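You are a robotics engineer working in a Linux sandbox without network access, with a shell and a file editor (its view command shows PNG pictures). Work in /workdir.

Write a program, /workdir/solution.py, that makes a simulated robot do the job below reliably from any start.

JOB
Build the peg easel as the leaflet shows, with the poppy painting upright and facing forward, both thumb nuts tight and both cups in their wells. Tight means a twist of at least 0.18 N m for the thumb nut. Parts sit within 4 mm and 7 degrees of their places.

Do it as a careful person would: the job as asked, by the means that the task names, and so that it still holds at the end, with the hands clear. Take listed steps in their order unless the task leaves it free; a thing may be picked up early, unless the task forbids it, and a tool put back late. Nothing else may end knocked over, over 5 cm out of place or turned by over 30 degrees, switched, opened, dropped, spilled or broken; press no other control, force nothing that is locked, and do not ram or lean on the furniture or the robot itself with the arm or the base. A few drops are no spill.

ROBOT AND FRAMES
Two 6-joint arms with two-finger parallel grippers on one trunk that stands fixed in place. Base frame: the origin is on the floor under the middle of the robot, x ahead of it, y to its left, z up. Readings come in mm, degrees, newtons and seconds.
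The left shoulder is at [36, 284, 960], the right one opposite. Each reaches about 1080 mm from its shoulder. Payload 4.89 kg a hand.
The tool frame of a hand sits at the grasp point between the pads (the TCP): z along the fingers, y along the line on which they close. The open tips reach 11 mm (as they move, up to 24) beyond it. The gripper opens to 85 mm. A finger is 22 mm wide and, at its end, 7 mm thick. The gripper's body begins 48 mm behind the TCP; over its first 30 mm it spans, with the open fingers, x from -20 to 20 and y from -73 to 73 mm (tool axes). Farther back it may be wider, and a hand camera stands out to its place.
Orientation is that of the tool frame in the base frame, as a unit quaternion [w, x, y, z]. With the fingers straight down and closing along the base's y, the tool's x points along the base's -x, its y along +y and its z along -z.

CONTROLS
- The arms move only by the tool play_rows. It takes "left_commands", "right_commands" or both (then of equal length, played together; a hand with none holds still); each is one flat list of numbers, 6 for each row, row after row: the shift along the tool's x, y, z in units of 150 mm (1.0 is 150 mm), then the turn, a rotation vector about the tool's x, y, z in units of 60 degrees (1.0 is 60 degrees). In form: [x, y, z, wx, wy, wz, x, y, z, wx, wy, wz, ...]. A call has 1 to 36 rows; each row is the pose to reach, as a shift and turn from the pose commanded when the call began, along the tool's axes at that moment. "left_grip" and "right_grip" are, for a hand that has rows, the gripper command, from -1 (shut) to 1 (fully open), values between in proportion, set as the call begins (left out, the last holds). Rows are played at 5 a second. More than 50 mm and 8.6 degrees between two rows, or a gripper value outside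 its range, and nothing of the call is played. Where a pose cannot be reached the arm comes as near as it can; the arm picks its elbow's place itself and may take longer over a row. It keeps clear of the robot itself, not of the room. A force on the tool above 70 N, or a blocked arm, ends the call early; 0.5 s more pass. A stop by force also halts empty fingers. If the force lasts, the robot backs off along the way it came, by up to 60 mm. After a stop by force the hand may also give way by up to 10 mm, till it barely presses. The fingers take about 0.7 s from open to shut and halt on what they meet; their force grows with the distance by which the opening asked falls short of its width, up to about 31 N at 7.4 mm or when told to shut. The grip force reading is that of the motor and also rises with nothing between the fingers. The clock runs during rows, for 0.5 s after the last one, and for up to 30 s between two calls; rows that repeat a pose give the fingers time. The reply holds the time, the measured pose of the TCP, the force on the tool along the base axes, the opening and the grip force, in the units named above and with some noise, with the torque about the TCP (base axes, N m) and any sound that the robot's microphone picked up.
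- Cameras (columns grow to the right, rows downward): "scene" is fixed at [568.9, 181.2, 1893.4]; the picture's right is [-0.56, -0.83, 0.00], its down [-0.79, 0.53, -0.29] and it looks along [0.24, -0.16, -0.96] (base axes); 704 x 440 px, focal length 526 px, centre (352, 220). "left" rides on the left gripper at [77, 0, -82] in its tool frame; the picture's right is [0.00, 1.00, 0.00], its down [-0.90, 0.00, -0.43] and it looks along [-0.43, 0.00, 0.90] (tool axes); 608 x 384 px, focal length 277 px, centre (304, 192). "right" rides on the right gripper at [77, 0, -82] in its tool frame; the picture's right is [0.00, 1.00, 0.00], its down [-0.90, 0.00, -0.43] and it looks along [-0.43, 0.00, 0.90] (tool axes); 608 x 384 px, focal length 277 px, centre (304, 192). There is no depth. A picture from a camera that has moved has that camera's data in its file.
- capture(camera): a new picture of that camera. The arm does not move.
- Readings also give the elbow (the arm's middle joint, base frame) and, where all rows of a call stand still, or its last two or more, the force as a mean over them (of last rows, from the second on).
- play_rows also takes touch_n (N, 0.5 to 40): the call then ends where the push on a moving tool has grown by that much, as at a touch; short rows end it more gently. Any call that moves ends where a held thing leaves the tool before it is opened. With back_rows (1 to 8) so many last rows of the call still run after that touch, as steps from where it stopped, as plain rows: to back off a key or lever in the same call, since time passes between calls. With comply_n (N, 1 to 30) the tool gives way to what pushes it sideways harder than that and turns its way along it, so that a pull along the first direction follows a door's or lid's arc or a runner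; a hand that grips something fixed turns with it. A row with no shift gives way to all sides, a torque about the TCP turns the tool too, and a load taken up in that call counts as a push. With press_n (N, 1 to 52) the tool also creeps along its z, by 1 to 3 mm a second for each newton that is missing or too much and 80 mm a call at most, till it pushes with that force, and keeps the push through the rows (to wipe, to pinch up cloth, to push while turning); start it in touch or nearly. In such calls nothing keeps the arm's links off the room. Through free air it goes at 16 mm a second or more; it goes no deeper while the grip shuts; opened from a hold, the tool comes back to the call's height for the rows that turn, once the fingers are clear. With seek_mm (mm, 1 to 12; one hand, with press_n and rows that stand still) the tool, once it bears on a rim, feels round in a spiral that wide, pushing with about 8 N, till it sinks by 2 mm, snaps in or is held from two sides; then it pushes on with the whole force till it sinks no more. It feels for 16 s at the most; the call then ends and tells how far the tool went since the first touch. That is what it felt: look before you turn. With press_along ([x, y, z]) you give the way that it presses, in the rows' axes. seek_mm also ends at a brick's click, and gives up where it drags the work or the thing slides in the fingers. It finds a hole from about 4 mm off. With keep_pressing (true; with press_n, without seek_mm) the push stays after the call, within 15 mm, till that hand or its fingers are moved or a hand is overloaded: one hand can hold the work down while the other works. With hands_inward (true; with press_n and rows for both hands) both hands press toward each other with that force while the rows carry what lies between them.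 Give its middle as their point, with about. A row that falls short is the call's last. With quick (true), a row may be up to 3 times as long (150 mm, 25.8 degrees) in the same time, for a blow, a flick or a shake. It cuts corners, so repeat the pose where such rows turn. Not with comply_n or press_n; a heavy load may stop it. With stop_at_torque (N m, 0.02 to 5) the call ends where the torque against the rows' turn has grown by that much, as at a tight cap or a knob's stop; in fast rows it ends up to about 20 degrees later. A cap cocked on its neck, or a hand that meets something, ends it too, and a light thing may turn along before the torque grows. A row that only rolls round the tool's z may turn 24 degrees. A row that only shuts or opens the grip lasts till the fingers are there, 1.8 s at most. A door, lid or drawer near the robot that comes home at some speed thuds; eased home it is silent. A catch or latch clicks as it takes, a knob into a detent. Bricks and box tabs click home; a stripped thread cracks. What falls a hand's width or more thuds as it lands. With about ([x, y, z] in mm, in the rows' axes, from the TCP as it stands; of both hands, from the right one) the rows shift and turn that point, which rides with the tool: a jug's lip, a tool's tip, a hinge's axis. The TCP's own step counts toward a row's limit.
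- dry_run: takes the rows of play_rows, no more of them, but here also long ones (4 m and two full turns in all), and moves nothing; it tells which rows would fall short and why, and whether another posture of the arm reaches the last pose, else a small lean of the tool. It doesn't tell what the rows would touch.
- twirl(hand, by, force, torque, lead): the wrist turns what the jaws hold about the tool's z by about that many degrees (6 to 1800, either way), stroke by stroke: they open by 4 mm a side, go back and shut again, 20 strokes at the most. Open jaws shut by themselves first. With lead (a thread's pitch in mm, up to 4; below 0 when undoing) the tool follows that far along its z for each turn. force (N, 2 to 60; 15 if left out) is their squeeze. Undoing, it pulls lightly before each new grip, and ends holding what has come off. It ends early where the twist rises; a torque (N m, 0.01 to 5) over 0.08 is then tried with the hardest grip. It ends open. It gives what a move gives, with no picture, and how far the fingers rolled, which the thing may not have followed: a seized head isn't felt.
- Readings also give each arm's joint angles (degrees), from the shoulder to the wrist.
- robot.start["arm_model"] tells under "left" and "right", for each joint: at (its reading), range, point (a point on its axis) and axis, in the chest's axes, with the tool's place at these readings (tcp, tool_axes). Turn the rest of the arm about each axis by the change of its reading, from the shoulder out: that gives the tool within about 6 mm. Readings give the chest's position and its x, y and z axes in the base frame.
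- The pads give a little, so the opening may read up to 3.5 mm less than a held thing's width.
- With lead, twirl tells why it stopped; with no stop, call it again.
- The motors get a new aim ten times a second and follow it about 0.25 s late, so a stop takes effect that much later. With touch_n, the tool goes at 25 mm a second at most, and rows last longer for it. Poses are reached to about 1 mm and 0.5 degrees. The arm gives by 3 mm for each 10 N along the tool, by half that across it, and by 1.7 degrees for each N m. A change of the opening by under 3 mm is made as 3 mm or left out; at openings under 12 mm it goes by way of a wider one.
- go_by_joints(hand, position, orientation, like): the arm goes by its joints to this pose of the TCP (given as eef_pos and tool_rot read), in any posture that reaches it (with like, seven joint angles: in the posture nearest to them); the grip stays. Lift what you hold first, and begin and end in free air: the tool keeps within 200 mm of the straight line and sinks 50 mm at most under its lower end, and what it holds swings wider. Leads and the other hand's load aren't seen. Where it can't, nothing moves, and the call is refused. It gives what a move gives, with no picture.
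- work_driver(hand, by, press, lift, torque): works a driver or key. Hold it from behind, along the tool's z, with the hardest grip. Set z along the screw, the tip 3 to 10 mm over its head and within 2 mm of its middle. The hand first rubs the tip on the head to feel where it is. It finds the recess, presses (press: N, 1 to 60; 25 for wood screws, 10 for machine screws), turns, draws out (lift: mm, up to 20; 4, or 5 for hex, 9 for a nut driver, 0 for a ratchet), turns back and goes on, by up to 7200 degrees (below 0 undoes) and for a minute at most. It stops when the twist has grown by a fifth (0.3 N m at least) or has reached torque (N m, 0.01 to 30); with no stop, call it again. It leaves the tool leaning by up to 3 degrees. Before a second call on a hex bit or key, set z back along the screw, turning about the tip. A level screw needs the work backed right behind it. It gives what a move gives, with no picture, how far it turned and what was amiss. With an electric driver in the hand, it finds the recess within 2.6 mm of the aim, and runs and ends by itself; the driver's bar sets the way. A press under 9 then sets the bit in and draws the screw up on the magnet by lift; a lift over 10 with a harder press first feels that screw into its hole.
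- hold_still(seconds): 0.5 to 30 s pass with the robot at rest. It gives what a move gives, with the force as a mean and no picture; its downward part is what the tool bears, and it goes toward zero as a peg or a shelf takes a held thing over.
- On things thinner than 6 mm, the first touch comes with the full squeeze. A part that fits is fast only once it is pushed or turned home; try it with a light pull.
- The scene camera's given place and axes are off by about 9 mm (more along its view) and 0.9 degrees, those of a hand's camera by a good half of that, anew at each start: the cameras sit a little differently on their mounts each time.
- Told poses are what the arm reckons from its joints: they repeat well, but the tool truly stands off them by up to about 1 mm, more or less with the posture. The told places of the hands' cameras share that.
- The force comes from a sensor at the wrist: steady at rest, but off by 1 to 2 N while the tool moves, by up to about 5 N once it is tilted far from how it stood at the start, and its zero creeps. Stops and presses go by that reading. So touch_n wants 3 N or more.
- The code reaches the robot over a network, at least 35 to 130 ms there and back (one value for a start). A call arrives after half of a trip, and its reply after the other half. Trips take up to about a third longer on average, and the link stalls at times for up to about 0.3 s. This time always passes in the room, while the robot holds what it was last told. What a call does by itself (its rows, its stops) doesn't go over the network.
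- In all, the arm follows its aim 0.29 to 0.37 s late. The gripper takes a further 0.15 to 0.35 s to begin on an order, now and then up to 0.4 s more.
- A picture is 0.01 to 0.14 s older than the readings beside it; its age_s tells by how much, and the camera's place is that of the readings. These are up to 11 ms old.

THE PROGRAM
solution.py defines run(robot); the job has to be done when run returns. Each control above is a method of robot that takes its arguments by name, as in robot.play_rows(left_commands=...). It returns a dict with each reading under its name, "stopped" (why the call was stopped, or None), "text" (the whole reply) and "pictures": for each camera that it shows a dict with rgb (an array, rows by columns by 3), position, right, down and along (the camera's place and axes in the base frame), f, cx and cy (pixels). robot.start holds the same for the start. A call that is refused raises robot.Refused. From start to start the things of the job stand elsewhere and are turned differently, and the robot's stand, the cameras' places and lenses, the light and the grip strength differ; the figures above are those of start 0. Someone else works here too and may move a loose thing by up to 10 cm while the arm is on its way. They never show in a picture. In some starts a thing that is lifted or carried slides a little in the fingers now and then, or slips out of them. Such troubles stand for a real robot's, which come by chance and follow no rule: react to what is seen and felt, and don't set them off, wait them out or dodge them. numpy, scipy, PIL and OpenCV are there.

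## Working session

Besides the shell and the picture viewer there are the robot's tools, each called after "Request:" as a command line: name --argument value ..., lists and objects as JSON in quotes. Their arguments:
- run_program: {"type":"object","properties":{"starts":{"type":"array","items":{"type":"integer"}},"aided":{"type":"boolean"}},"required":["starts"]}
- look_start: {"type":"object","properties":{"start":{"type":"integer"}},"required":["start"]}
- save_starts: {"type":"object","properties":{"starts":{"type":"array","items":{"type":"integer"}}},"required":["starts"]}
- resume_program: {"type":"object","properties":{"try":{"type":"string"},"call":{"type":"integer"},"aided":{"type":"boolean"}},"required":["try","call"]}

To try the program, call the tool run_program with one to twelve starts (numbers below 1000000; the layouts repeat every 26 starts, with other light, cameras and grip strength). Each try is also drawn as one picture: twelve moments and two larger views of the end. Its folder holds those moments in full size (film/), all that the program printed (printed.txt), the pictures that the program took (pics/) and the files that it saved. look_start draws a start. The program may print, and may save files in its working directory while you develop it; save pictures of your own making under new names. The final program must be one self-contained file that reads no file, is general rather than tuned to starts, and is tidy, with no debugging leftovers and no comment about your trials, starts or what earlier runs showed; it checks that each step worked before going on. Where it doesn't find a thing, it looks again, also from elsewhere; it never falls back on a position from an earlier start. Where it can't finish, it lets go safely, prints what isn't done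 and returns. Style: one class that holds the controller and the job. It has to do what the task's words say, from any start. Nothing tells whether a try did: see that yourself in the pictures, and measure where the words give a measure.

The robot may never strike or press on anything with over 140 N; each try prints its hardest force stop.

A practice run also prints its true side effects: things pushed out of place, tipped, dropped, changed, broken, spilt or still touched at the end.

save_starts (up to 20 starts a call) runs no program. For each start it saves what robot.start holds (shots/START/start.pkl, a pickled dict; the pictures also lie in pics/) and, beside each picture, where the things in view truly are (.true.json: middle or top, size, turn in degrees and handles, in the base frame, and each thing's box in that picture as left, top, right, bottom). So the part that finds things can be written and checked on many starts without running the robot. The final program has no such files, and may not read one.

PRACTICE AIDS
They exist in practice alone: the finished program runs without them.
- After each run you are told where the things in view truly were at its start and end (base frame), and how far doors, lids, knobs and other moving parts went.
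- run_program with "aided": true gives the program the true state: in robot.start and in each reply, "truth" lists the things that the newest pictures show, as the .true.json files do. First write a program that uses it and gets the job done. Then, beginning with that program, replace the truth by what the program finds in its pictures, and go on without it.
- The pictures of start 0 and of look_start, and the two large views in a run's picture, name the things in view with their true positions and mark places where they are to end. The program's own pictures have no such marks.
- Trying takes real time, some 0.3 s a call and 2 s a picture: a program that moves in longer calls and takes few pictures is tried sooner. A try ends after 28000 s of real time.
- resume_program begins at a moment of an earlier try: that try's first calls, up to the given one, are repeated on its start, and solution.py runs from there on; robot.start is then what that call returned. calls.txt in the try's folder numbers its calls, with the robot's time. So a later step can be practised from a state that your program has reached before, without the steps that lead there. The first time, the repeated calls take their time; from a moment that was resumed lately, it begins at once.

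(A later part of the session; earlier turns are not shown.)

```bash
cd /workdir; wc -l src/*.py dev/*.py; cat src/10_head.py
```

```text
   400 src/10_head.py
   335 src/20_arm.py
   191 src/30_see.py
   198 src/40_find.py
   162 src/50_look.py
   149 src/60_plan.py
   144 src/70_hand.py
   276 src/75_mount.py
   151 src/80_job.py
    13 dev/drops.py
    34 dev/explore_base.py
   111 dev/fake.py
    62 dev/lib.py
   116 dev/measure.py
    11 dev/mont.py
    15 dev/ortho.py
    30 dev/reach.py
    12 dev/show.py
     4 dev/sub.py
    37 dev/t1.py
     9 dev/t2.py
    10 dev/t_survey.py
   112 dev/trace.py
     7 dev/truth.py
    20 dev/tx.py
  2609 total
"""Builds the peg easel of the leaflet with two arms, their hand cameras and their force sensors.

Lengths are in mm, angles in degrees, poses are 4 x 4 matrices. The base is first set with its front
to the robot, for the uprights and the pegs, and then turned round, so that its top leans into reach.
Parts are found by fitting the edges of their models to the pictures.
"""
from functools import lru_cache
from itertools import islice, product
from types import SimpleNamespace as Record

import cv2
import numpy as np
from scipy.sparse.csgraph import dijkstra
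from scipy.spatial.transform import Rotation

EYE = np.eye(4)
UP = np.array([0.0, 0.0, 1.0])
SIDES = {"left": 1, "right": -1}
OTHER = {"left": "right", "right": "left"}


# ---------------------------------------------------------------- poses

def shift(x=0.0, y=0.0, z=0.0):
    pose = np.eye(4)
    pose[:3, 3] = x, y, z
    return pose


def spin(vector):
    pose = np.eye(4)
    pose[:3, :3] = Rotation.from_rotvec(np.radians(vector)).as_matrix()
    return pose


def turn(axis, degrees):
    return spin(np.eye(3)["xyz".index(axis)] * degrees)


def twist(vector):
    return shift(*vector[:3]) @ spin(vector[3:])


def untwist(pose):
    return np.r_[pose[:3, 3], np.degrees(Rotation.from_matrix(pose[:3, :3]).as_rotvec())]


def inverse(pose):
    return np.linalg.inv(pose)


def carry(pose, points):
    return np.asarray(points, float) @ pose[:3, :3].T + pose[:3, 3]


def length(vectors):
    return np.linalg.norm(vectors, axis=-1)


def unit(vectors):
    vectors = np.asarray(vectors, float)
    return vectors / np.maximum(length(vectors), 1e-9)[..., None]


def frame(origin, z, y):
    """The pose at origin with this z axis, and its y axis as near to y as can be."""
    pose = np.eye(4)
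    z = unit(z)
    x = unit(np.cross(y, z))
    pose[:3] = np.c_[x, np.cross(z, x), z, origin]
    return pose


def angle(a, b):
    return np.degrees(np.arccos(np.clip(unit(a) @ unit(b), -1, 1)))


def apart(a, b):
    """Distance and angle between two poses."""
    step = untwist(inverse(a) @ b)
    return length(step[:3]), length(step[3:])


DOWN = turn("y", 180)


# ---------------------------------------------------------------- solids

def box(low, high, place=EYE):
    low, high = np.array(low, float), np.array(high, float)
    return place @ shift(*(low + high) / 2), (high - low) / 2


def rod(bottom, top, radius, place=EYE):
    return place @ shift(z=(bottom + top) / 2), np.array([radius, radius, (top - bottom) / 2])


def dots(points):
    """Points as balls: rows of centre and radius."""
    return np.c_[points, np.zeros(len(points))]


def ring(radius, count):
    """Points, tangents and outward normals of a circle about z."""
    a = (np.arange(count) + 0.5) * 2 * np.pi / count
    out = np.c_[np.cos(a), np.sin(a), 0 * a]
    return out * radius, np.cross(UP, out), out


def round_hole(place, diameter):
    points, tangents, out = ring(diameter / 2, 12 if diameter < 20 else 28)
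    return carry(place, points), tangents @ place[:3, :3].T, -out @ place[:3, :3].T, place[:3, 2]


def square_hole(place, width, depth):
    points, tangents = [], []
    for quarter, (half, off) in enumerate([(width / 2, depth / 2), (depth / 2, width / 2)] * 2):
        side = place @ turn("z", 90 * quarter)
        points.append(carry(side, [[t * half, -off, 0] for t in (-0.7, -0.25, 0.25, 0.7)]))
        tangents.append(np.tile(side[:3, 0], (4, 1)))
    points, tangents = np.vstack(points), np.vstack(tangents)
    return points, tangents, np.cross(place[:3, 2], tangents), place[:3, 2]


def box_edges(place, half):
    """Rows of point, tangent, both face normals and both face widths along the edges of a box."""
    rows = []
    for k in range(3):
        i, j = (k + 1) % 3, (k + 2) % 3
        count = int(np.clip(half[k] / 2, 3, 44))
        for a, b in ((-1, -1), (-1, 1), (1, -1), (1, 1)):
            for t in (np.arange(count) + 0.5) / count * 2 - 1:
                point = np.zeros(3)
                point[[k, i, j]] = t * (half[k] - 1), a * half[i], b * half[j]
                rows.append(np.r_[carry(place, point), place[:3, k], a * place[:3, i], b * place[:3, j],
                                  2 * half[j], 2 * half[i]])
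    return np.array(rows)


def rod_edges(place, half, eye):
    """The same rows for the rims of a rod and for its sides as seen from eye."""
    radius, height = half[0], half[2]
    points, tangents, out = ring(radius, 24 if radius > 5 else 8)
    sizes = np.tile([2 * height, 2 * radius], (len(out), 1))
    rows = [np.c_[points + s * height * UP, tangents, out, 0 * out + s * UP, sizes] for s in (-1, 1)]
    eye = carry(inverse(place), eye)
    if length(eye[:2]) > radius * 1.05:
        for s in (-1, 1):
            a = np.arctan2(eye[1], eye[0]) + s * np.arccos(radius / length(eye[:2]))
            side = np.array([np.cos(a), np.sin(a), 0])
            to_eye = unit(eye * [1, 1, 0] - radius * side)
            rows += [np.r_[radius * side + z * UP, UP, side + to_eye, side - to_eye, 99, 99][None]
                     for z in np.linspace(1.5 - height, height - 1.5, int(0.8 * height)) if height > 2.5]
    rows = np.vstack(rows)
    rows[:, :12] = (rows[:, :12].reshape(-1, 4, 3) @ place[:3, :3].T).reshape(-1, 12)
    rows[:, :3] += place[:3, 3]
    return rows


def hidden(points, eye, place, half, is_rod=False):
    """Which points the solid hides from eye."""
    back = inverse(place)
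    start = carry(back, points)
    way = carry(back, eye) - start
    way[np.abs(way) < 1e-9] = 1e-9
    half = half - 0.25
    a, b = (-half - start) / way, (half - start) / way
    enter, leave = np.minimum(a, b).max(1), np.maximum(a, b).min(1)
    if is_rod:
        square = (way[:, :2] ** 2).sum(1)
        middle = -(start[:, :2] * way[:, :2]).sum(1) / square
        span = np.sqrt(np.maximum(middle ** 2 - ((start[:, :2] ** 2).sum(1) - half[0] ** 2) / square, 0))
        enter, leave = np.maximum(enter, middle - span), np.minimum(leave, middle + span)
    return np.maximum(enter, 0) < np.minimum(leave, 1)


def distances(points, place, half, is_rod=False):
    """Distances from a solid's surface, negative inside."""
    local = np.abs((points - place[:3, 3]) @ place[:3, :3])
    over = np.stack([length(local[..., :2]) - half[0], local[..., 2] - half[2]], -1) if is_rod else local - half
    return length(np.maximum(over, 0)) + np.minimum(over.max(-1), 0)


def resting(attitude, cloud, middle):
    """The pose in this attitude that has middle over the origin and the lowest point of cloud at height 0."""
    return shift(*-carry(attitude, middle)[:2], -carry(attitude, cloud)[:, 2].min()) @ attitude


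def shape(name, boxes=(), rods=(), holes=(), rests=(EYE,), lays=(), twins=(EYE,), colour="wood", enough=0.68):
    """A model: its solids, the edges that a picture shows, how it may be found lying (best first), how else
    it can be laid and its equivalent poses."""
    edges, cloud = [np.zeros((0, 14))], []
    for k, (place, half) in enumerate(boxes):
        rows = box_edges(place, half)
        for other in list(boxes[:k]) + list(boxes[k + 1:]):
            rows = rows[distances(rows[:, :3], *other) > 0.3]
        edges.append(rows)
        cloud += [rows[::3, :3], carry(place, half * (np.indices((2, 2, 2)).reshape(3, -1).T * 2 - 1))]
    for place, half in rods:
        cloud += [carry(place, ring(half[0], 12)[0] + z * half[2] * UP) for z in (-1, 0, 1)]
    cloud = np.vstack(cloud)
    middle = (cloud.min(0) + cloud.max(0)) / 2
    rests, lays = ([resting(attitude, cloud, middle) for attitude in group] for group in (rests, [rests[0], *lays]))
    return Record(name=name, boxes=boxes, rods=rods, holes=holes, edges=np.vstack(edges), cloud=cloud, middle=middle,
                  radius=length(cloud - middle).max(), rests=rests, lays=lays, twins=twins, colour=colour,
                  round=not boxes, solids=[(*s, False) for s in boxes] + [(*s, True) for s in rods], grasps=[],
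                  enough=enough)


def outline(model, eye, focal):
    """Points, tangents, outward directions and kinds (0 crease, 1 silhouette, 2 hole) of the visible edges."""
    rows = np.vstack([model.edges] + [rod_edges(place, half, eye) for place, half in model.rods])
    if model.colour == "metal":
        rows = rows[rows[:, 2] < 0.75 * model.cloud[:, 2].max()]
    sight = eye - rows[:, :3]
    facing = np.c_[(sight * rows[:, 6:9]).sum(1), (sight * rows[:, 9:12]).sum(1)]
    pixels = focal * facing * rows[:, 12:] / (sight ** 2).sum(1)[:, None]
    seen = (facing > 0).any(1) & ~((facing > 0).all(1) & (pixels.min(1) < 2.5))
    rows, facing = rows[seen], facing[seen]
    parts = [(rows[:, :3], rows[:, 3:6], rows[:, 6:9] + rows[:, 9:12], 1 - (facing > 0).all(1))]
    for points, tangents, out, normal in model.holes:
        if unit(eye - points[0]) @ normal > 0.3:
            parts.append((points, tangents, out, np.full(len(points), 2)))
    points, tangents, out, kinds = (np.concatenate(p) for p in zip(*parts))
    seen = ~np.any([hidden(points, eye, *solid) for solid in model.solids], axis=0)
    return points[seen], tangents[seen], out[seen], kinds[seen]


# ---------------------------------------------------------------- the hand

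LENS = frame([76.6, 0, -81.6], [-0.4302, 0, 0.9027], [-0.9027, 0, -0.4302])
COMPLIANCE = np.array([0.15, 0.15, 0.3])


def tip(gap):
    """How far the fingertips reach beyond the TCP at this opening."""
    return np.sqrt(57.15 ** 2 - (gap / 2 - 6) ** 2) - 33.15


@lru_cache(maxsize=None)
def hand_balls(gap):
    """Rows of centre and radius of balls that fill the hand, in the tool frame."""
    y, z = gap / 2, tip(gap)
    knuckle = -68 - 20 * (gap / 85) ** 2
    finger = [(x, y + 3.5, z - d, 3.5) for x in (-7.5, 0, 7.5) for d in (3.5, 11, 19, 27, 34)]
    finger += [(x, y + t, z, 0) for x in (-11, 11) for t in (0, 7)]
    finger += [(x, y + 7.5, z - d, 6) for x in (-5, 5) for d in (13, 23, 33)]
    finger += [(x, y + 10, z - 48, 11) for x in (-9, 9)] + [(x, y / 2 + 11, z / 2 - 65, 11) for x in (-9, 9)]
    finger += [(0, y + 23, z - 52, 13), (0, y / 2 + 40, (z - 52 + knuckle) / 2, 14), (0, 56, knuckle, 14),
               (0, 13, -68, 21), (0, 22, -88, 22), (84, 7, -98, 19)]
    finger = np.array(finger, float)
    body = [(0, 0, -d, 42) for d in (122, 148, 175, 205)] + [(0, 0, -242, 50), (0, 0, -265, 48),
                                                             (-44, 0, -102, 25), (55, 0, -115, 10)]
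    return np.vstack([finger, finger * [1, -1, 1, 1], body])


# Shares of the shoulder, the elbow and the wrist's three corners in a ball's centre, and its radius.
ARM_BALLS = np.array([(1 - t, t, -1, 1, 0, 70) for t in (0.3, 0.5, 0.7, 0.85, 1)]
                     + [(0, 1 - t, t, 0, 0, 62 - 16 * t) for t in np.linspace(0, 1, 10)]
                     + [(0, 0, 1 - t, t, 0, 50) for t in (-0.2, 0.3, 0.65, 1)]
                     + [(0, 0, 0, 1 - t, t, 48) for t in (-0.25, 0.5)])


def finger_mask(gap, lens, picture):
    """Where a hand's picture shows its own fingers."""
    y, z = gap / 2, tip(gap)
    pieces = [[(11.5, y - 0.3, z + 0.5), (11.5, y + 8, z + 0.5), (11.5, y - 0.3, z - 38), (11.5, y + 8, z - 38)],
              [(11, y + 2, z - 6), (11, y + 14, z - 6), (11, y + 2, z - 45), (11, y + 16, z - 45)],
              [(20, y + 1, z - 38), (20, y + 18, z - 38), (20, 2, -70), (20, 22, -70)],
              [(15, y + 8, z - 38), (15, y + 33, z - 43), (15, 70, -72), (15, y + 8, z - 60)]]
    mask = np.zeros(picture.rgb.shape[:2], np.uint8)
    for piece in pieces:
        corners = np.vstack([piece, np.array(piece) * [-1, 1, 1]])
        for side in (1, -1):
            pixels = project(picture, lens, corners * [1, side, 1])[0]
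            cv2.fillConvexPoly(mask, cv2.convexHull(np.int32(np.round(pixels))), 1)
    return mask


def pinch(point, tilt, width, place=EYE, cost=0.0):
    """Both grasps whose fingertips end at point, closing along y and leaning by tilt from -z, in the axes of place."""
    tool = place @ shift(*point) @ turn("y", 180 + tilt) @ shift(z=-tip(width))
    return [Record(pose=tool @ turn("z", roll), width=width, cost=cost) for roll in (0, 180)]


def pinches(place, width, depth, spots, tilts):
    """Grasps on a bar along place's x whose top is at place; spots and tilts map values to their costs."""
    grasps = []
    for spot, spot_cost in spots.items():
        for tilt, tilt_cost in tilts.items():
            sin = np.sin(np.radians(tilt))
            point = [spot - min(depth, 20) / 2 * sin, 0, 11 * abs(sin) - depth]
            grasps += pinch(point, tilt, width, place, spot_cost + tilt_cost)
    return grasps


def leaning(*tilts, each=0.03):
    return {sign * tilt: each * tilt for tilt in tilts for sign in (1, -1)}


# ---------------------------------------------------------------- the kit

LEAN = 12.0
MAST = shift(0, 14.6, 55) @ turn("x", -LEAN)
SOCKET_DEPTH = 36.0
PEG_HEAD = 17.4
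BOARD_THICKNESS = 6.0
THREAD_LENGTH, THREAD_PITCH = 7.0, 1.0
NUT_TORQUE = 0.27
STEEP, LEVEL = (45, 60, 72), (65, 80, 90)
ALL_ROUND = [turn("z", a) for a in range(0, 360, 15)]
ON_END = [turn("y", 90), turn("y", -90)]

BASE = shape(
    "base",
    [box((-110, -19, -44.5), (110, 19, 0), MAST), box((-110, -102.5, 16), (110, -54.5, 30))]
    + [box((x - 10.6, -102, 0), (x + 10.6, 102, 16)) for x in (-89.8, 89.8)],
    holes=[square_hole(MAST @ shift(x), 20.7, 16.6) for x in (-60, 60)]
    + [round_hole(shift(x, -78.5, 30), 34.6) for x in (-45, 45)])
UPRIGHT = shape(
    "upright", [box((-10, -8, 0), (10, 8, 240))], [rod(240, 270, 2.5)],
    [round_hole(turn("x", 90 * s) @ shift(0, 56 * s, 8), 7) for s in (1, -1)],
    rests=[turn("x", -90), turn("y", 90)], lays=[turn("y", 90)], twins=[EYE, turn("z", 180)])
LEDGE = shape(
    "ledge", [box((-110, -27, 0), (110, 27, 20)), box((-110, -27, 20), (110, -17.5, 29))],
    holes=[square_hole(shift(x, 11, z) @ turn("x", a), 20.7, 16.6) for x in (-60, 60) for z, a in ((20, 0), (0, 180))],
    rests=[EYE, turn("x", 169), turn("x", 90), turn("x", -90)], lays=ON_END)
HOLDER = shape(
    "holder", [box((-80, -27, 9), (80, 27, 23)), box((-80, -27, 0), (80, -19.5, 9)), box((-80, 20, 0), (80, 27, 9))],
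    holes=[square_hole(shift(x, 11, z) @ turn("x", a), 20.7, 16.6) for x in (-60, 60) for z, a in ((23, 0), (9, 180))],
    rests=[turn("x", a) for a in (0, 180, 90, -90)], lays=ON_END)
RAIL = shape(
    "rail", [box((-80, -12, 0), (80, 12, 16))],
    holes=[round_hole(shift(x, 0, z) @ turn("x", a), 8.6) for x in (-60, 60) for z, a in ((16, 0), (0, 180))],
    rests=[EYE, turn("x", 90)], lays=ON_END, twins=[EYE, turn("z", 180)])
PAINTING = shape("painting", [box((-90, -8, 0), (90, 8, 130))], colour="canvas", enough=0.35)
PEG = shape("peg", rods=[rod(0, PEG_HEAD, 7.7), rod(-23.5, 0, 2.7), rod(-26, -23.5, 1.7)],
            rests=[turn("y", 90), EYE, turn("y", 180)], twins=ALL_ROUND, colour="red", enough=0.5)
NUT = shape("nut", rods=[rod(4, 14, 12.7), rod(0, 4, 8)],
            holes=[round_hole(shift(z=14), 6), round_hole(turn("x", 180), 6)],
            rests=[EYE, turn("y", 40), turn("y", 90), turn("y", 180)], lays=[turn("y", 90)], twins=ALL_ROUND,
            colour="brass", enough=0.48)
CUP = shape("cup", rods=[rod(0, 30, 16.6)], holes=[round_hole(shift(z=30), 33.6)],
            rests=[EYE, turn("y", 20), turn("y", 90)], lays=[turn("y", 90)], twins=ALL_ROUND, colour="metal",
            enough=0.55)
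BLOCK = shape("peg block", [box((-40.5, -13, 0), (40.5, 13, 30))],
              holes=[round_hole(shift(x, 0, 30), 7) for x in (-27, 27)], enough=0.6)
RACK = shape("rack", [box((-60, y - 6, 0), (60, y + 6, 20)) for y in (-15, 15)])
BOARD = shape("parts board", [box((-150, -130, 0), (150, 130, BOARD_THICKNESS)),
                              box((140, -130, BOARD_THICKNESS), (150, 130, 18))], colour="board", enough=0.58)
STOCK = [(BASE, 1), (BOARD, 2), (LEDGE, 1), (HOLDER, 1), (PAINTING, 1), (UPRIGHT, 2), (RAIL, 1), (BLOCK, 1),
         (CUP, 2), (NUT, 2), (PEG, 2)]

BASE.grasps = (pinches(MAST, 38, 30, {0: 0}, leaning(0, 15, 30))
               + pinches(shift(0, -78.5, 30), 48, 20, {0: 1}, leaning(0, 15, 30, 45)))
UPRIGHT.grasps = pinches(frame([0, -8, 0], [0, -1, 0], [-1, 0, 0]), 20, 13.5,
                         {65: 0, 80: 0.3, 100: 0.8, 120: 1.5}, leaning(0, 8, 18, 30, each=0.02))
UPRIGHT.grasps += pinches(frame([10, 0, 0], [1, 0, 0], [0, -1, 0]), 16, 16, {80: 2, 110: 2.5}, leaning(0, 20, 40, each=0.02))
for end in (1, -1):
    LEDGE.grasps += pinches(shift(z=20), 54, 17.5, {95 * end: 0}, {end * t: 0.01 * t for t in (20, 30, 40)})
LEDGE.grasps += pinches(shift(z=20), 54, 17.5, {0: 0}, leaning(0, 20))
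HOLDER.grasps = pinches(shift(z=23), 54, 20, {0: 0, -15: 0.5, 15: 0.5}, leaning(0, 10, 20, 30))
RAIL.grasps = pinches(shift(z=16), 24, 13.5, {0: 0, -20: 0.5, 20: 0.5}, leaning(0, 15, 30))
for bar, (y, z, roll, width, depth) in (
        [(LEDGE, s) for s in ((0, 20, 0, 54, 17), (0, 0, 180, 54, 16), (-27, 14.5, 90, 29, 20), (27, 10, -90, 20, 20))]
        + [(HOLDER, s) for s in ((0, 23, 0, 54, 20), (0, 0, 180, 54, 20), (-27, 11.5, 90, 23, 20), (27, 11.5, -90, 23, 20))]
        + [(RAIL, s) for s in ((0, 16, 0, 24, 13.5), (-12, 8, 90, 16, 20))]):
    for end in (1, -1):
        bar.grasps += pinches(shift(0, y, z) @ turn("x", roll), width, depth, {end * (bar.cloud[:, 0].max() - 25): 4},
                              {end * 45: 0})
PAINTING.grasps = pinches(shift(z=130), 16, 17, {0: 0, -15: 0.5, 15: 0.5}, leaning(0, 10, 20, 30))
for tilt in (0, 20, 40, 55, 65, 80):
    PEG.grasps += pinch([min(11 * np.cos(np.radians(tilt)) - 6, 0.5) * (tilt > 45) - 2 * (25 < tilt < 45), 0, 3.5],
                        tilt, 16, cost=0.015 * tilt)
for off, tilt in product((0, -5, 5), (0, 20, -20)):
    PEG.grasps += pinch([off, -4, -6 + 11 * abs(np.sin(np.radians(tilt)))], tilt, 44, turn("x", 90), cost=2)
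for (spot, width), tilt in product(((9, 16), (3, 16), (-3, 16), (-13, 5.4)), (70, 90, 110)):
    PEG.grasps += pinch([11 * abs(np.cos(np.radians(tilt))) - 5.5, 0, spot], tilt, width, cost=3 - spot / 15)
PEG.grasps += pinch([-3, 0, 8], 130, 16, cost=3)
NUT.grasps = pinch([0, 0, 3], 0, 26) + pinch([-8, 0, 9], 90, 26, cost=2) + pinch([0, 0, 11.5], 180, 26, cost=2)
for tilt, point in ((25, [-3, 0, 7.2]), (45, [-3, 0, 10.3]), (55, [-3, 0, 11.5]), (135, [-3, 0, 4])):
    NUT.grasps += pinch(point, tilt, 26, cost=1)
for tilt in (0, 10, 20, 35, 50):
    sin = np.sin(np.radians(tilt))
    CUP.grasps += pinch([-8 * sin, 0, 14 + 8 * sin], tilt, 34, cost=0.03 * tilt)


# ---------------------------------------------------------------- pictures

def project(picture, lens, points):
    """Pixels and depths of points, seen from the pose lens."""
    local = (np.asarray(points, float) - lens[:3, 3]) @ lens[:3, :3]
    return picture.centre + picture.f * local[..., :2] / np.maximum(local[..., 2:], 1), local[..., 2]


def sample(image, pixels):
    pixels = np.float32(pixels)
    return cv2.remap(image, pixels[..., 0], pixels[..., 1], cv2.INTER_CUBIC, borderMode=cv2.BORDER_REPLICATE)
```

```bash
cd /workdir; cat src/20_arm.py
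```

```text
class Setback(Exception):
    """A step did not work out."""


class EaselBuilder:
    def __init__(self, robot):
        self.robot = robot
        self.reading = dict(robot.start)
        self.random = np.random.default_rng(0)
        self.links = {side: self.measure_links(side) for side in SIDES}
        self.aim = {side: self.tool(side) for side in SIDES}
        self.mount = {side: np.eye(4) for side in SIDES}
        self.held = {side: None for side in SIDES}
        self.things, self.lost = [], []
        self.base = self.site = self.yaw = None
        self.doubt = 0
        self.tasks = self.leaflet()
        self.table = Record(height=740.0, near=None, far=None)

    # ------------------------------------------------------------ kinematics

    def measure_links(self, side):
        model = self.robot.start["arm_model"][side]
        point, across = np.array(model["point"], float), np.array(model["axis"][1], float)
        flat = point - np.outer(point @ across, across)
        down = np.array(model["tool_axes"][2], float)
        wrist = point[5] + unit(model["axis"][5]) * (unit(model["axis"][5]) @ (point[6] - point[5]))
        return Record(root=point[0] + self.robot.start["chest position"], upper=length(flat[3] - flat[1]),
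                      fore=length(flat[4] - flat[3]), offset=(wrist - point[0]) @ across,
                      wrist=length(wrist - point[5]), hand=(model["tcp"] - wrist) @ down,
                      limits=np.delete(np.array(model["range"], float), 2, axis=0))

    def solve_joints(self, side, poses):
        """Joint angles for tool poses, and how many mm of reach are to spare (negative: out of reach)."""
        arm, sign = self.links[side], SIDES[side]
        poses = np.asarray(poses)
        x, z = poses[..., :3, 0], poses[..., :3, 2]
        wrist = poses[..., :3, 3] - arm.hand * z - arm.root
        heading = np.arctan2(wrist[..., 1], wrist[..., 0])
        heading = heading - np.arcsin(np.clip(arm.offset / length(wrist[..., :2]), -1, 1))
        ahead = np.stack([np.cos(heading), np.sin(heading), 0 * heading], -1)
        across = np.cross(UP, ahead)
        link = unit(np.cross(z, across))
        end = wrist - arm.wrist * link
        out, up = (end * ahead).sum(-1), end[..., 2]
        span = np.hypot(out, up)
        elbow = np.arccos(np.clip((span ** 2 - arm.upper ** 2 - arm.fore ** 2) / (2 * arm.upper * arm.fore), -1, 1))
        shoulder = np.arctan2(out, up) - np.arctan2(arm.fore * np.sin(elbow), arm.upper + arm.fore * np.cos(elbow))
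        pitch = shoulder + elbow + np.pi / 2 - np.arctan2((link * ahead).sum(-1), link[..., 2])
        swing = np.arccos(np.clip(-sign * (z * across).sum(-1), -1, 1))
        roll = -sign * np.arctan2((np.cross(x, link) * z).sum(-1), -(link * x).sum(-1))
        joints = np.degrees(np.stack([-sign * heading, shoulder, elbow, pitch, swing, roll], -1))
        joints[..., 3] = (joints[..., 3] + 75) % 360 - 75
        allowed = ((joints > arm.limits[:, 0] + 2.5) & (joints < arm.limits[:, 1] - 2.5)).all(-1)
        allowed &= (np.sin(swing) > 0.4) & (joints[..., 3] > 25) & (joints[..., 2] < 145)
        return joints, np.where(allowed, arm.upper + arm.fore - span - 3, -99.0)

    def skeleton(self, side, joints):
        """The tool's poses at these joint angles, and the ends of the arm's links."""
        arm, sign = self.links[side], SIDES[side]
        heading, shoulder, elbow, pitch, swing, roll = np.radians(joints).T[..., None]
        ahead = np.cos(heading) * [1, 0, 0] - sign * np.sin(heading) * [0, 1, 0]
        across = np.cos(heading) * [0, 1, 0] + sign * np.sin(heading) * [1, 0, 0]
        upper, fore, link, normal = (np.sin(a) * ahead + np.cos(a) * UP for a in (
            shoulder, shoulder + elbow, shoulder + elbow - pitch + np.pi / 2, shoulder + elbow - pitch + np.pi))
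        bend = arm.root + arm.upper * upper
        end = bend + arm.fore * fore
        knuckle = end + arm.offset * across
        z = np.sin(swing) * normal - sign * np.cos(swing) * across
        out = np.cos(swing) * normal + sign * np.sin(swing) * across
        x, y = -np.cos(roll) * link - np.sin(roll) * out, sign * (np.cos(roll) * out - np.sin(roll) * link)
        poses = np.tile(EYE, z.shape[:-1] + (1, 1))
        poses[..., :3, :] = np.stack([x, y, z, knuckle + arm.wrist * link + arm.hand * z], -1)
        return poses, np.stack([arm.root + 0 * bend, bend, end, knuckle, knuckle + arm.wrist * link], -2)

    def arm_balls(self, side, pose):
        """Balls that fill the arm behind the hand."""
        ends = self.skeleton(side, self.solve_joints(side, pose)[0])[1]
        return np.c_[ARM_BALLS[:, :5] @ ends, ARM_BALLS[:, 5]]

    # ------------------------------------------------------------ readings and calls

    def tool(self, side):
        pose = shift(*self.reading[side + "_eef_pos"])
        pose[:3, :3] = Rotation.from_quat(np.roll(self.reading[side + "_tool_rot"], -1)).as_matrix()
        return pose

    def gap(self, side):
        return float(np.clip(self.reading[side + "_finger_gap"], 0, 85))

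    def force(self, side):
        return np.array(self.reading[side + "_force"], float)

    def call(self, control, **arguments):
        try:
            reply = getattr(self.robot, control)(**arguments)
        except self.robot.Refused as refusal:
            raise Setback(f"{control} was refused: {refusal}") from None
        self.reading.update(reply)
        for side, thing in self.held.items():
            if thing:
                thing.pose = self.tool(side) @ thing.grip
        return reply

    def play(self, side, poses, gap=None, **options):
        """Plays tool poses as rows, in as many calls as it takes; tells why it stopped, if it did."""
        poses = list(poses)
        if gap is not None:
            options[side + "_grip"] = float(np.clip(gap / 42.5 - 1, -1, 1))
        while poses:
            rows = np.array([untwist(inverse(self.aim[side]) @ pose) for pose in poses[:36]])
            too_far = np.flatnonzero(length(rows[:, 3:]) > 100)
            rows = rows[:too_far[0]] if len(too_far) else rows
            commands = (rows / [150, 150, 150, 60, 60, 60]).ravel().tolist()
            reply = self.call("play_rows", **{side + "_commands": commands}, **options)
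            self.aim[side], poses = poses[len(rows) - 1], poses[len(rows):]
            short = "out of reach" in reply["text"] and max(apart(self.tool(side), self.aim[side])) > 2
            if reply["stopped"] or short or "press_n" in options or "comply_n" in options:
                self.aim[side] = self.tool(side)
            if reply["stopped"]:
                return reply["stopped"]
            if short:
                raise Setback(f"the {side} hand fell short of its goal")
        return None

    def line(self, side, goal, step=25.0, **options):
        """Moves the tool straight to goal, by step mm a row."""
        self.make_way(side, [goal])
        start = self.aim[side]
        way = untwist(inverse(start) @ goal)
        count = int(np.ceil(max(length(way[:3]) / step, length(way[3:]) / min(step / 3, 6), 0.5)))
        return self.play(side, [start @ twist(way * (k + 1) / count) for k in range(count)], **options)

    def ease(self, side, free):
        """Takes the push off a tool that has given way under it; free is the force that it read without a push."""
        tool = self.tool(side)
        push = (self.force(side) - free) @ tool[:3, :3]
        self.aim[side] = tool
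        if length(push) > 4:
            self.aim[side] = tool @ shift(*-push * COMPLIANCE)
            self.play(side, [tool] * 2)
            self.aim[side] = self.tool(side)

    def set_gap(self, side, gap):
        if gap == 0 or abs(gap - self.gap(side)) > 3:
            self.play(side, [self.aim[side]] * 2, gap)

    # ------------------------------------------------------------ clearance and free moves

    def body(self, side, pose, gap, load=None):
        """Balls that fill an arm with its tool at pose, and points of its load (a model and its grip)."""
        hand = hand_balls(round(gap))
        balls = [np.c_[carry(pose, hand[:, :3]), hand[:, 3]], self.arm_balls(side, pose)]
        if load:
            balls.append(dots(carry(pose @ load[1], load[0])))
        return np.vstack(balls)

    def load(self, side):
        thing = self.held[side]
        return thing and (carry(inverse(thing.pose), self.cloud(thing)), thing.grip)

    def family(self, thing):
        """A thing with all that is mounted on it."""
        return [thing] + [t for t in self.things if t.seat is not None and thing.model is BASE]

    def cloud(self, thing):
        return np.vstack([carry(self.where(t), t.model.cloud) for t in self.family(thing)])

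    def where(self, thing):
        return thing.pose if thing.seat is None else self.base.pose @ thing.seat

    def room(self, balls, without=(), ground=1):
        """The least distance of balls from the things, the leaflet and (times ground) the table and its boards."""
        centres, radii = balls[:, :3], balls[:, 3]
        height = centres[:, 2] - self.table.height
        before = np.maximum(self.table.near - centres[:, 0], 0) if self.table.near else 0
        least = ground * (np.where(before > 0, np.hypot(np.maximum(height, 0), before), height) - radii).min()
        if self.table.far:
            behind = (self.table.far + 0.55 * height - centres[:, 0]) * 0.87 - radii
            least = min(least, np.maximum(behind, height - 290 - radii).min())
        return self.room_among(balls, without, least, ground)

    def room_among(self, balls, without, least=50.0, ground=1):
        """The least distance of balls from the things, if it is under least."""
        centres, radii = balls[:, :3], balls[:, 3]
        for thing in self.things:
            if any(thing is t for t in without):
                continue
            pose = self.where(thing)
            near = length(centres - carry(pose, thing.model.middle)) - radii - thing.model.radius < least
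            if near.any():
                for place, half, is_rod in thing.model.solids:
                    gap = (distances(centres[near], pose @ place, half, is_rod) - radii[near]).min()
                    least = min(least, gap * (ground if thing.model is BOARD else 1))
        return least

    def other_arm(self, side, pose=None):
        """Balls for the other arm and its load, where it is or with its tool at pose."""
        other = OTHER[side]
        balls = self.body(other, self.aim[other] if pose is None else pose, self.gap(other), self.load(other))
        return balls[(balls[:, 3] > 10) | (np.arange(len(balls)) % 4 == 0)]

    def between(self, balls, other):
        """The least distance between the balls of two arms, less the berth that the robot gives to its big links."""
        some = balls[(balls[:, 3] > 10) | (np.arange(len(balls)) % 4 == 0)]
        mine, its = (radii + np.clip(2 * (radii - 42), 0, 30) for radii in (some[:, 3], other[:, 3]))
        return (length(some[:, None, :3] - other[:, :3]) - mine[:, None] - its).min()

    def free_room(self, side, pose, other, gap=None):
        """The clearance of an arm and what it holds from everything else."""
        balls = self.body(side, pose, self.gap(side) if gap is None else gap, self.load(side))
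        return min(self.between(balls, other) - 15, self.room(balls, self.family(self.held[side]) if self.held[side] else ()))

    def arm_room(self, side, poses):
        """How far an arm stays from the other one with its tool at these poses."""
        other = self.other_arm(side)
        return min(self.between(self.body(side, pose, self.gap(side), self.load(side)), other) for pose in poses)

    def make_way(self, side, poses):
        """Sends the other arm aside if this one would come too near to it at one of these poses."""
        if self.arm_room(side, poses) < 10 and not self.park(OTHER[side]) and self.arm_room(side, poses) < 0:
            raise Setback("the arms block each other")

    def joint_leg(self, side, a, b, step):
        """Tool poses from joints a to joints b, easing in and out."""
        rough = self.skeleton(side, np.linspace(a, b, 9))[0]
        shifts = length(np.diff(rough[:, :3, 3], axis=0))
        turns = np.degrees(np.arccos(np.clip(((rough[1:, :3, :3] * rough[:-1, :3, :3]).sum((1, 2)) - 1) / 2, -1, 1)))
        count = int(np.ceil(8 * max(shifts.max() / step, turns.max() / min(step / 5, 7), 1 / 8)))
        speeds = np.r_[0.35, 0.7, np.ones(count - 1), 0.7, 0.35]
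        return self.skeleton(side, a + np.outer(np.cumsum(speeds) / speeds.sum(), b - a))[0]

    def corners(self, side, start, goal):
        """Poses by way of which the tool might get round what stands between start and goal."""
        a, b = self.solve_joints(side, [start, goal])[0]
        poses = [shift(z=h) @ pose @ shift(x, 0, -z) for pose in (start, goal)
                 for x, z, h in ((0, 45, 0), (0, 100, 0), (0, 90, 80), (50, 70, 0))]
        middles = list(self.skeleton(side, np.linspace(a, b, 5)[1:-1])[0])
        rests = [self.rest_pose(side) @ turn("z", roll) for roll in (0, 90, -90)]
        for pose in [start, goal] + middles + rests:
            inward = unit((self.links[side].root - pose[:3, 3]) * [1, 1, 0])
            moves = (50, 0), (120, 0), (200, 0), (280, 0), (110, 70), (200, 70), (290, 70), (260, 160), (40, 150)
            poses += [shift(*h * UP + d * inward) @ pose for h, d in moves]
        return poses

    def route(self, side, goal, margin=6):
        """Joint angles of the corners of a clear way to goal, or None. A load stays low and over the table if it can."""
        start, other, thing = self.aim[side], self.other_arm(side), self.held[side]
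        ends = [self.free_room(side, pose, other) for pose in (start, goal)]
        if self.solve_joints(side, goal)[1] < 0 or ends[1] < 0:
            return None

        def is_clear(pose):
            gone = length(pose[:3, 3] - [start[:3, 3], goal[:3, 3]])
            wanted = min(margin, *(0.8 * np.minimum(ends, 15) - 1 + margin / 130 * gone + 0.2 * np.minimum(ends, 0)))
            return self.free_room(side, pose, other) >= wanted

        def is_open(a, b):
            poses = self.joint_leg(side, a, b, 22)
            return all(is_clear(poses[k]) for k in sorted(range(len(poses)), key=lambda k: -((k + 1) & -(k + 1))))

        joints = self.solve_joints(side, [start, goal])[0]
        if is_open(*joints):
            return joints
        poses = self.corners(side, start, goal)
        poses = [start, goal] + [p for p, spare in zip(poses, self.solve_joints(side, poses)[1]) if spare > 0 and is_clear(p)]
        joints = self.solve_joints(side, poses)[0]
        costs = length((joints[:, None] - joints) * [1, 1, 0.6, 0.4, 0.4, 0.3]) + 4
        if thing:
            x, _, z = np.array([carry(pose @ thing.grip, thing.model.middle) for pose in poses]).T
            costs += np.clip(self.table.near + 50 - x, 0, 60) + 0.03 * (z - self.table.height)
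        tried = set()
        while len(tried) < 300:
            before = dijkstra(costs, indices=0, return_predecessors=True)[1]
            if before[1] < 0:
                return None
            way = [1]
            while way[0]:
                way.insert(0, before[way[0]])
            for leg in [leg for leg in zip(way, way[1:]) if leg not in tried]:
                tried.add(leg)
                if not is_open(*joints[list(leg)]):
                    costs[leg] = np.inf
                    break
            else:
                return joints[way]
        return None

    def travel(self, side, goal, gap=None):
        """Takes the tool to goal by a clear way, sending the other arm aside if need be."""
        if gap is not None and gap < self.gap(side):
            self.set_gap(side, gap)
        for margin, aside in ((20, False), (20, not self.held[OTHER[side]]), (6, False), (6, True)):
            if aside:
                self.park_other(side)
            way = self.route(side, goal, margin)
            if way is not None:
                break
        else:
            raise Setback(f"no clear way for the {side} hand")
        self.follow(side, way)
        if gap is not None:
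            self.set_gap(side, gap)

    def follow(self, side, way):
        """Moves an arm through the corners of a route."""
        for a, b in zip(way, way[1:]):
            stopped = self.play(side, self.joint_leg(side, a, b, 28 if self.held[side] else 42))
            if stopped:
                raise Setback(f"the {side} arm was stopped: {stopped}")
            miss = apart(self.tool(side), self.aim[side])[0]
            if miss > 2:
                meant, self.aim[side] = self.aim[side], self.tool(side)
                if miss > 15 or self.line(side, meant, step=8):
                    raise Setback(f"the {side} hand fell short of its goal")

    def rest_pose(self, side):
        return shift(500, 470 * SIDES[side], self.table.height + 300) @ DOWN

    def park(self, side):
        """Takes an arm aside; tells whether it is there."""
        goal = self.rest_pose(side)
        if apart(self.aim[side], goal)[0] < 12:
            return True
        for margin in (20, 6):
            way = self.route(side, goal, margin)
            if way is not None:
                self.follow(side, way)
                return True
        return False

    def park_other(self, side):
        """Takes the other arm aside, and this one first if it is in the way."""
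        if not self.park(OTHER[side]) and not (self.park(side) and self.park(OTHER[side])):
            raise Setback("the arms block each other")
```

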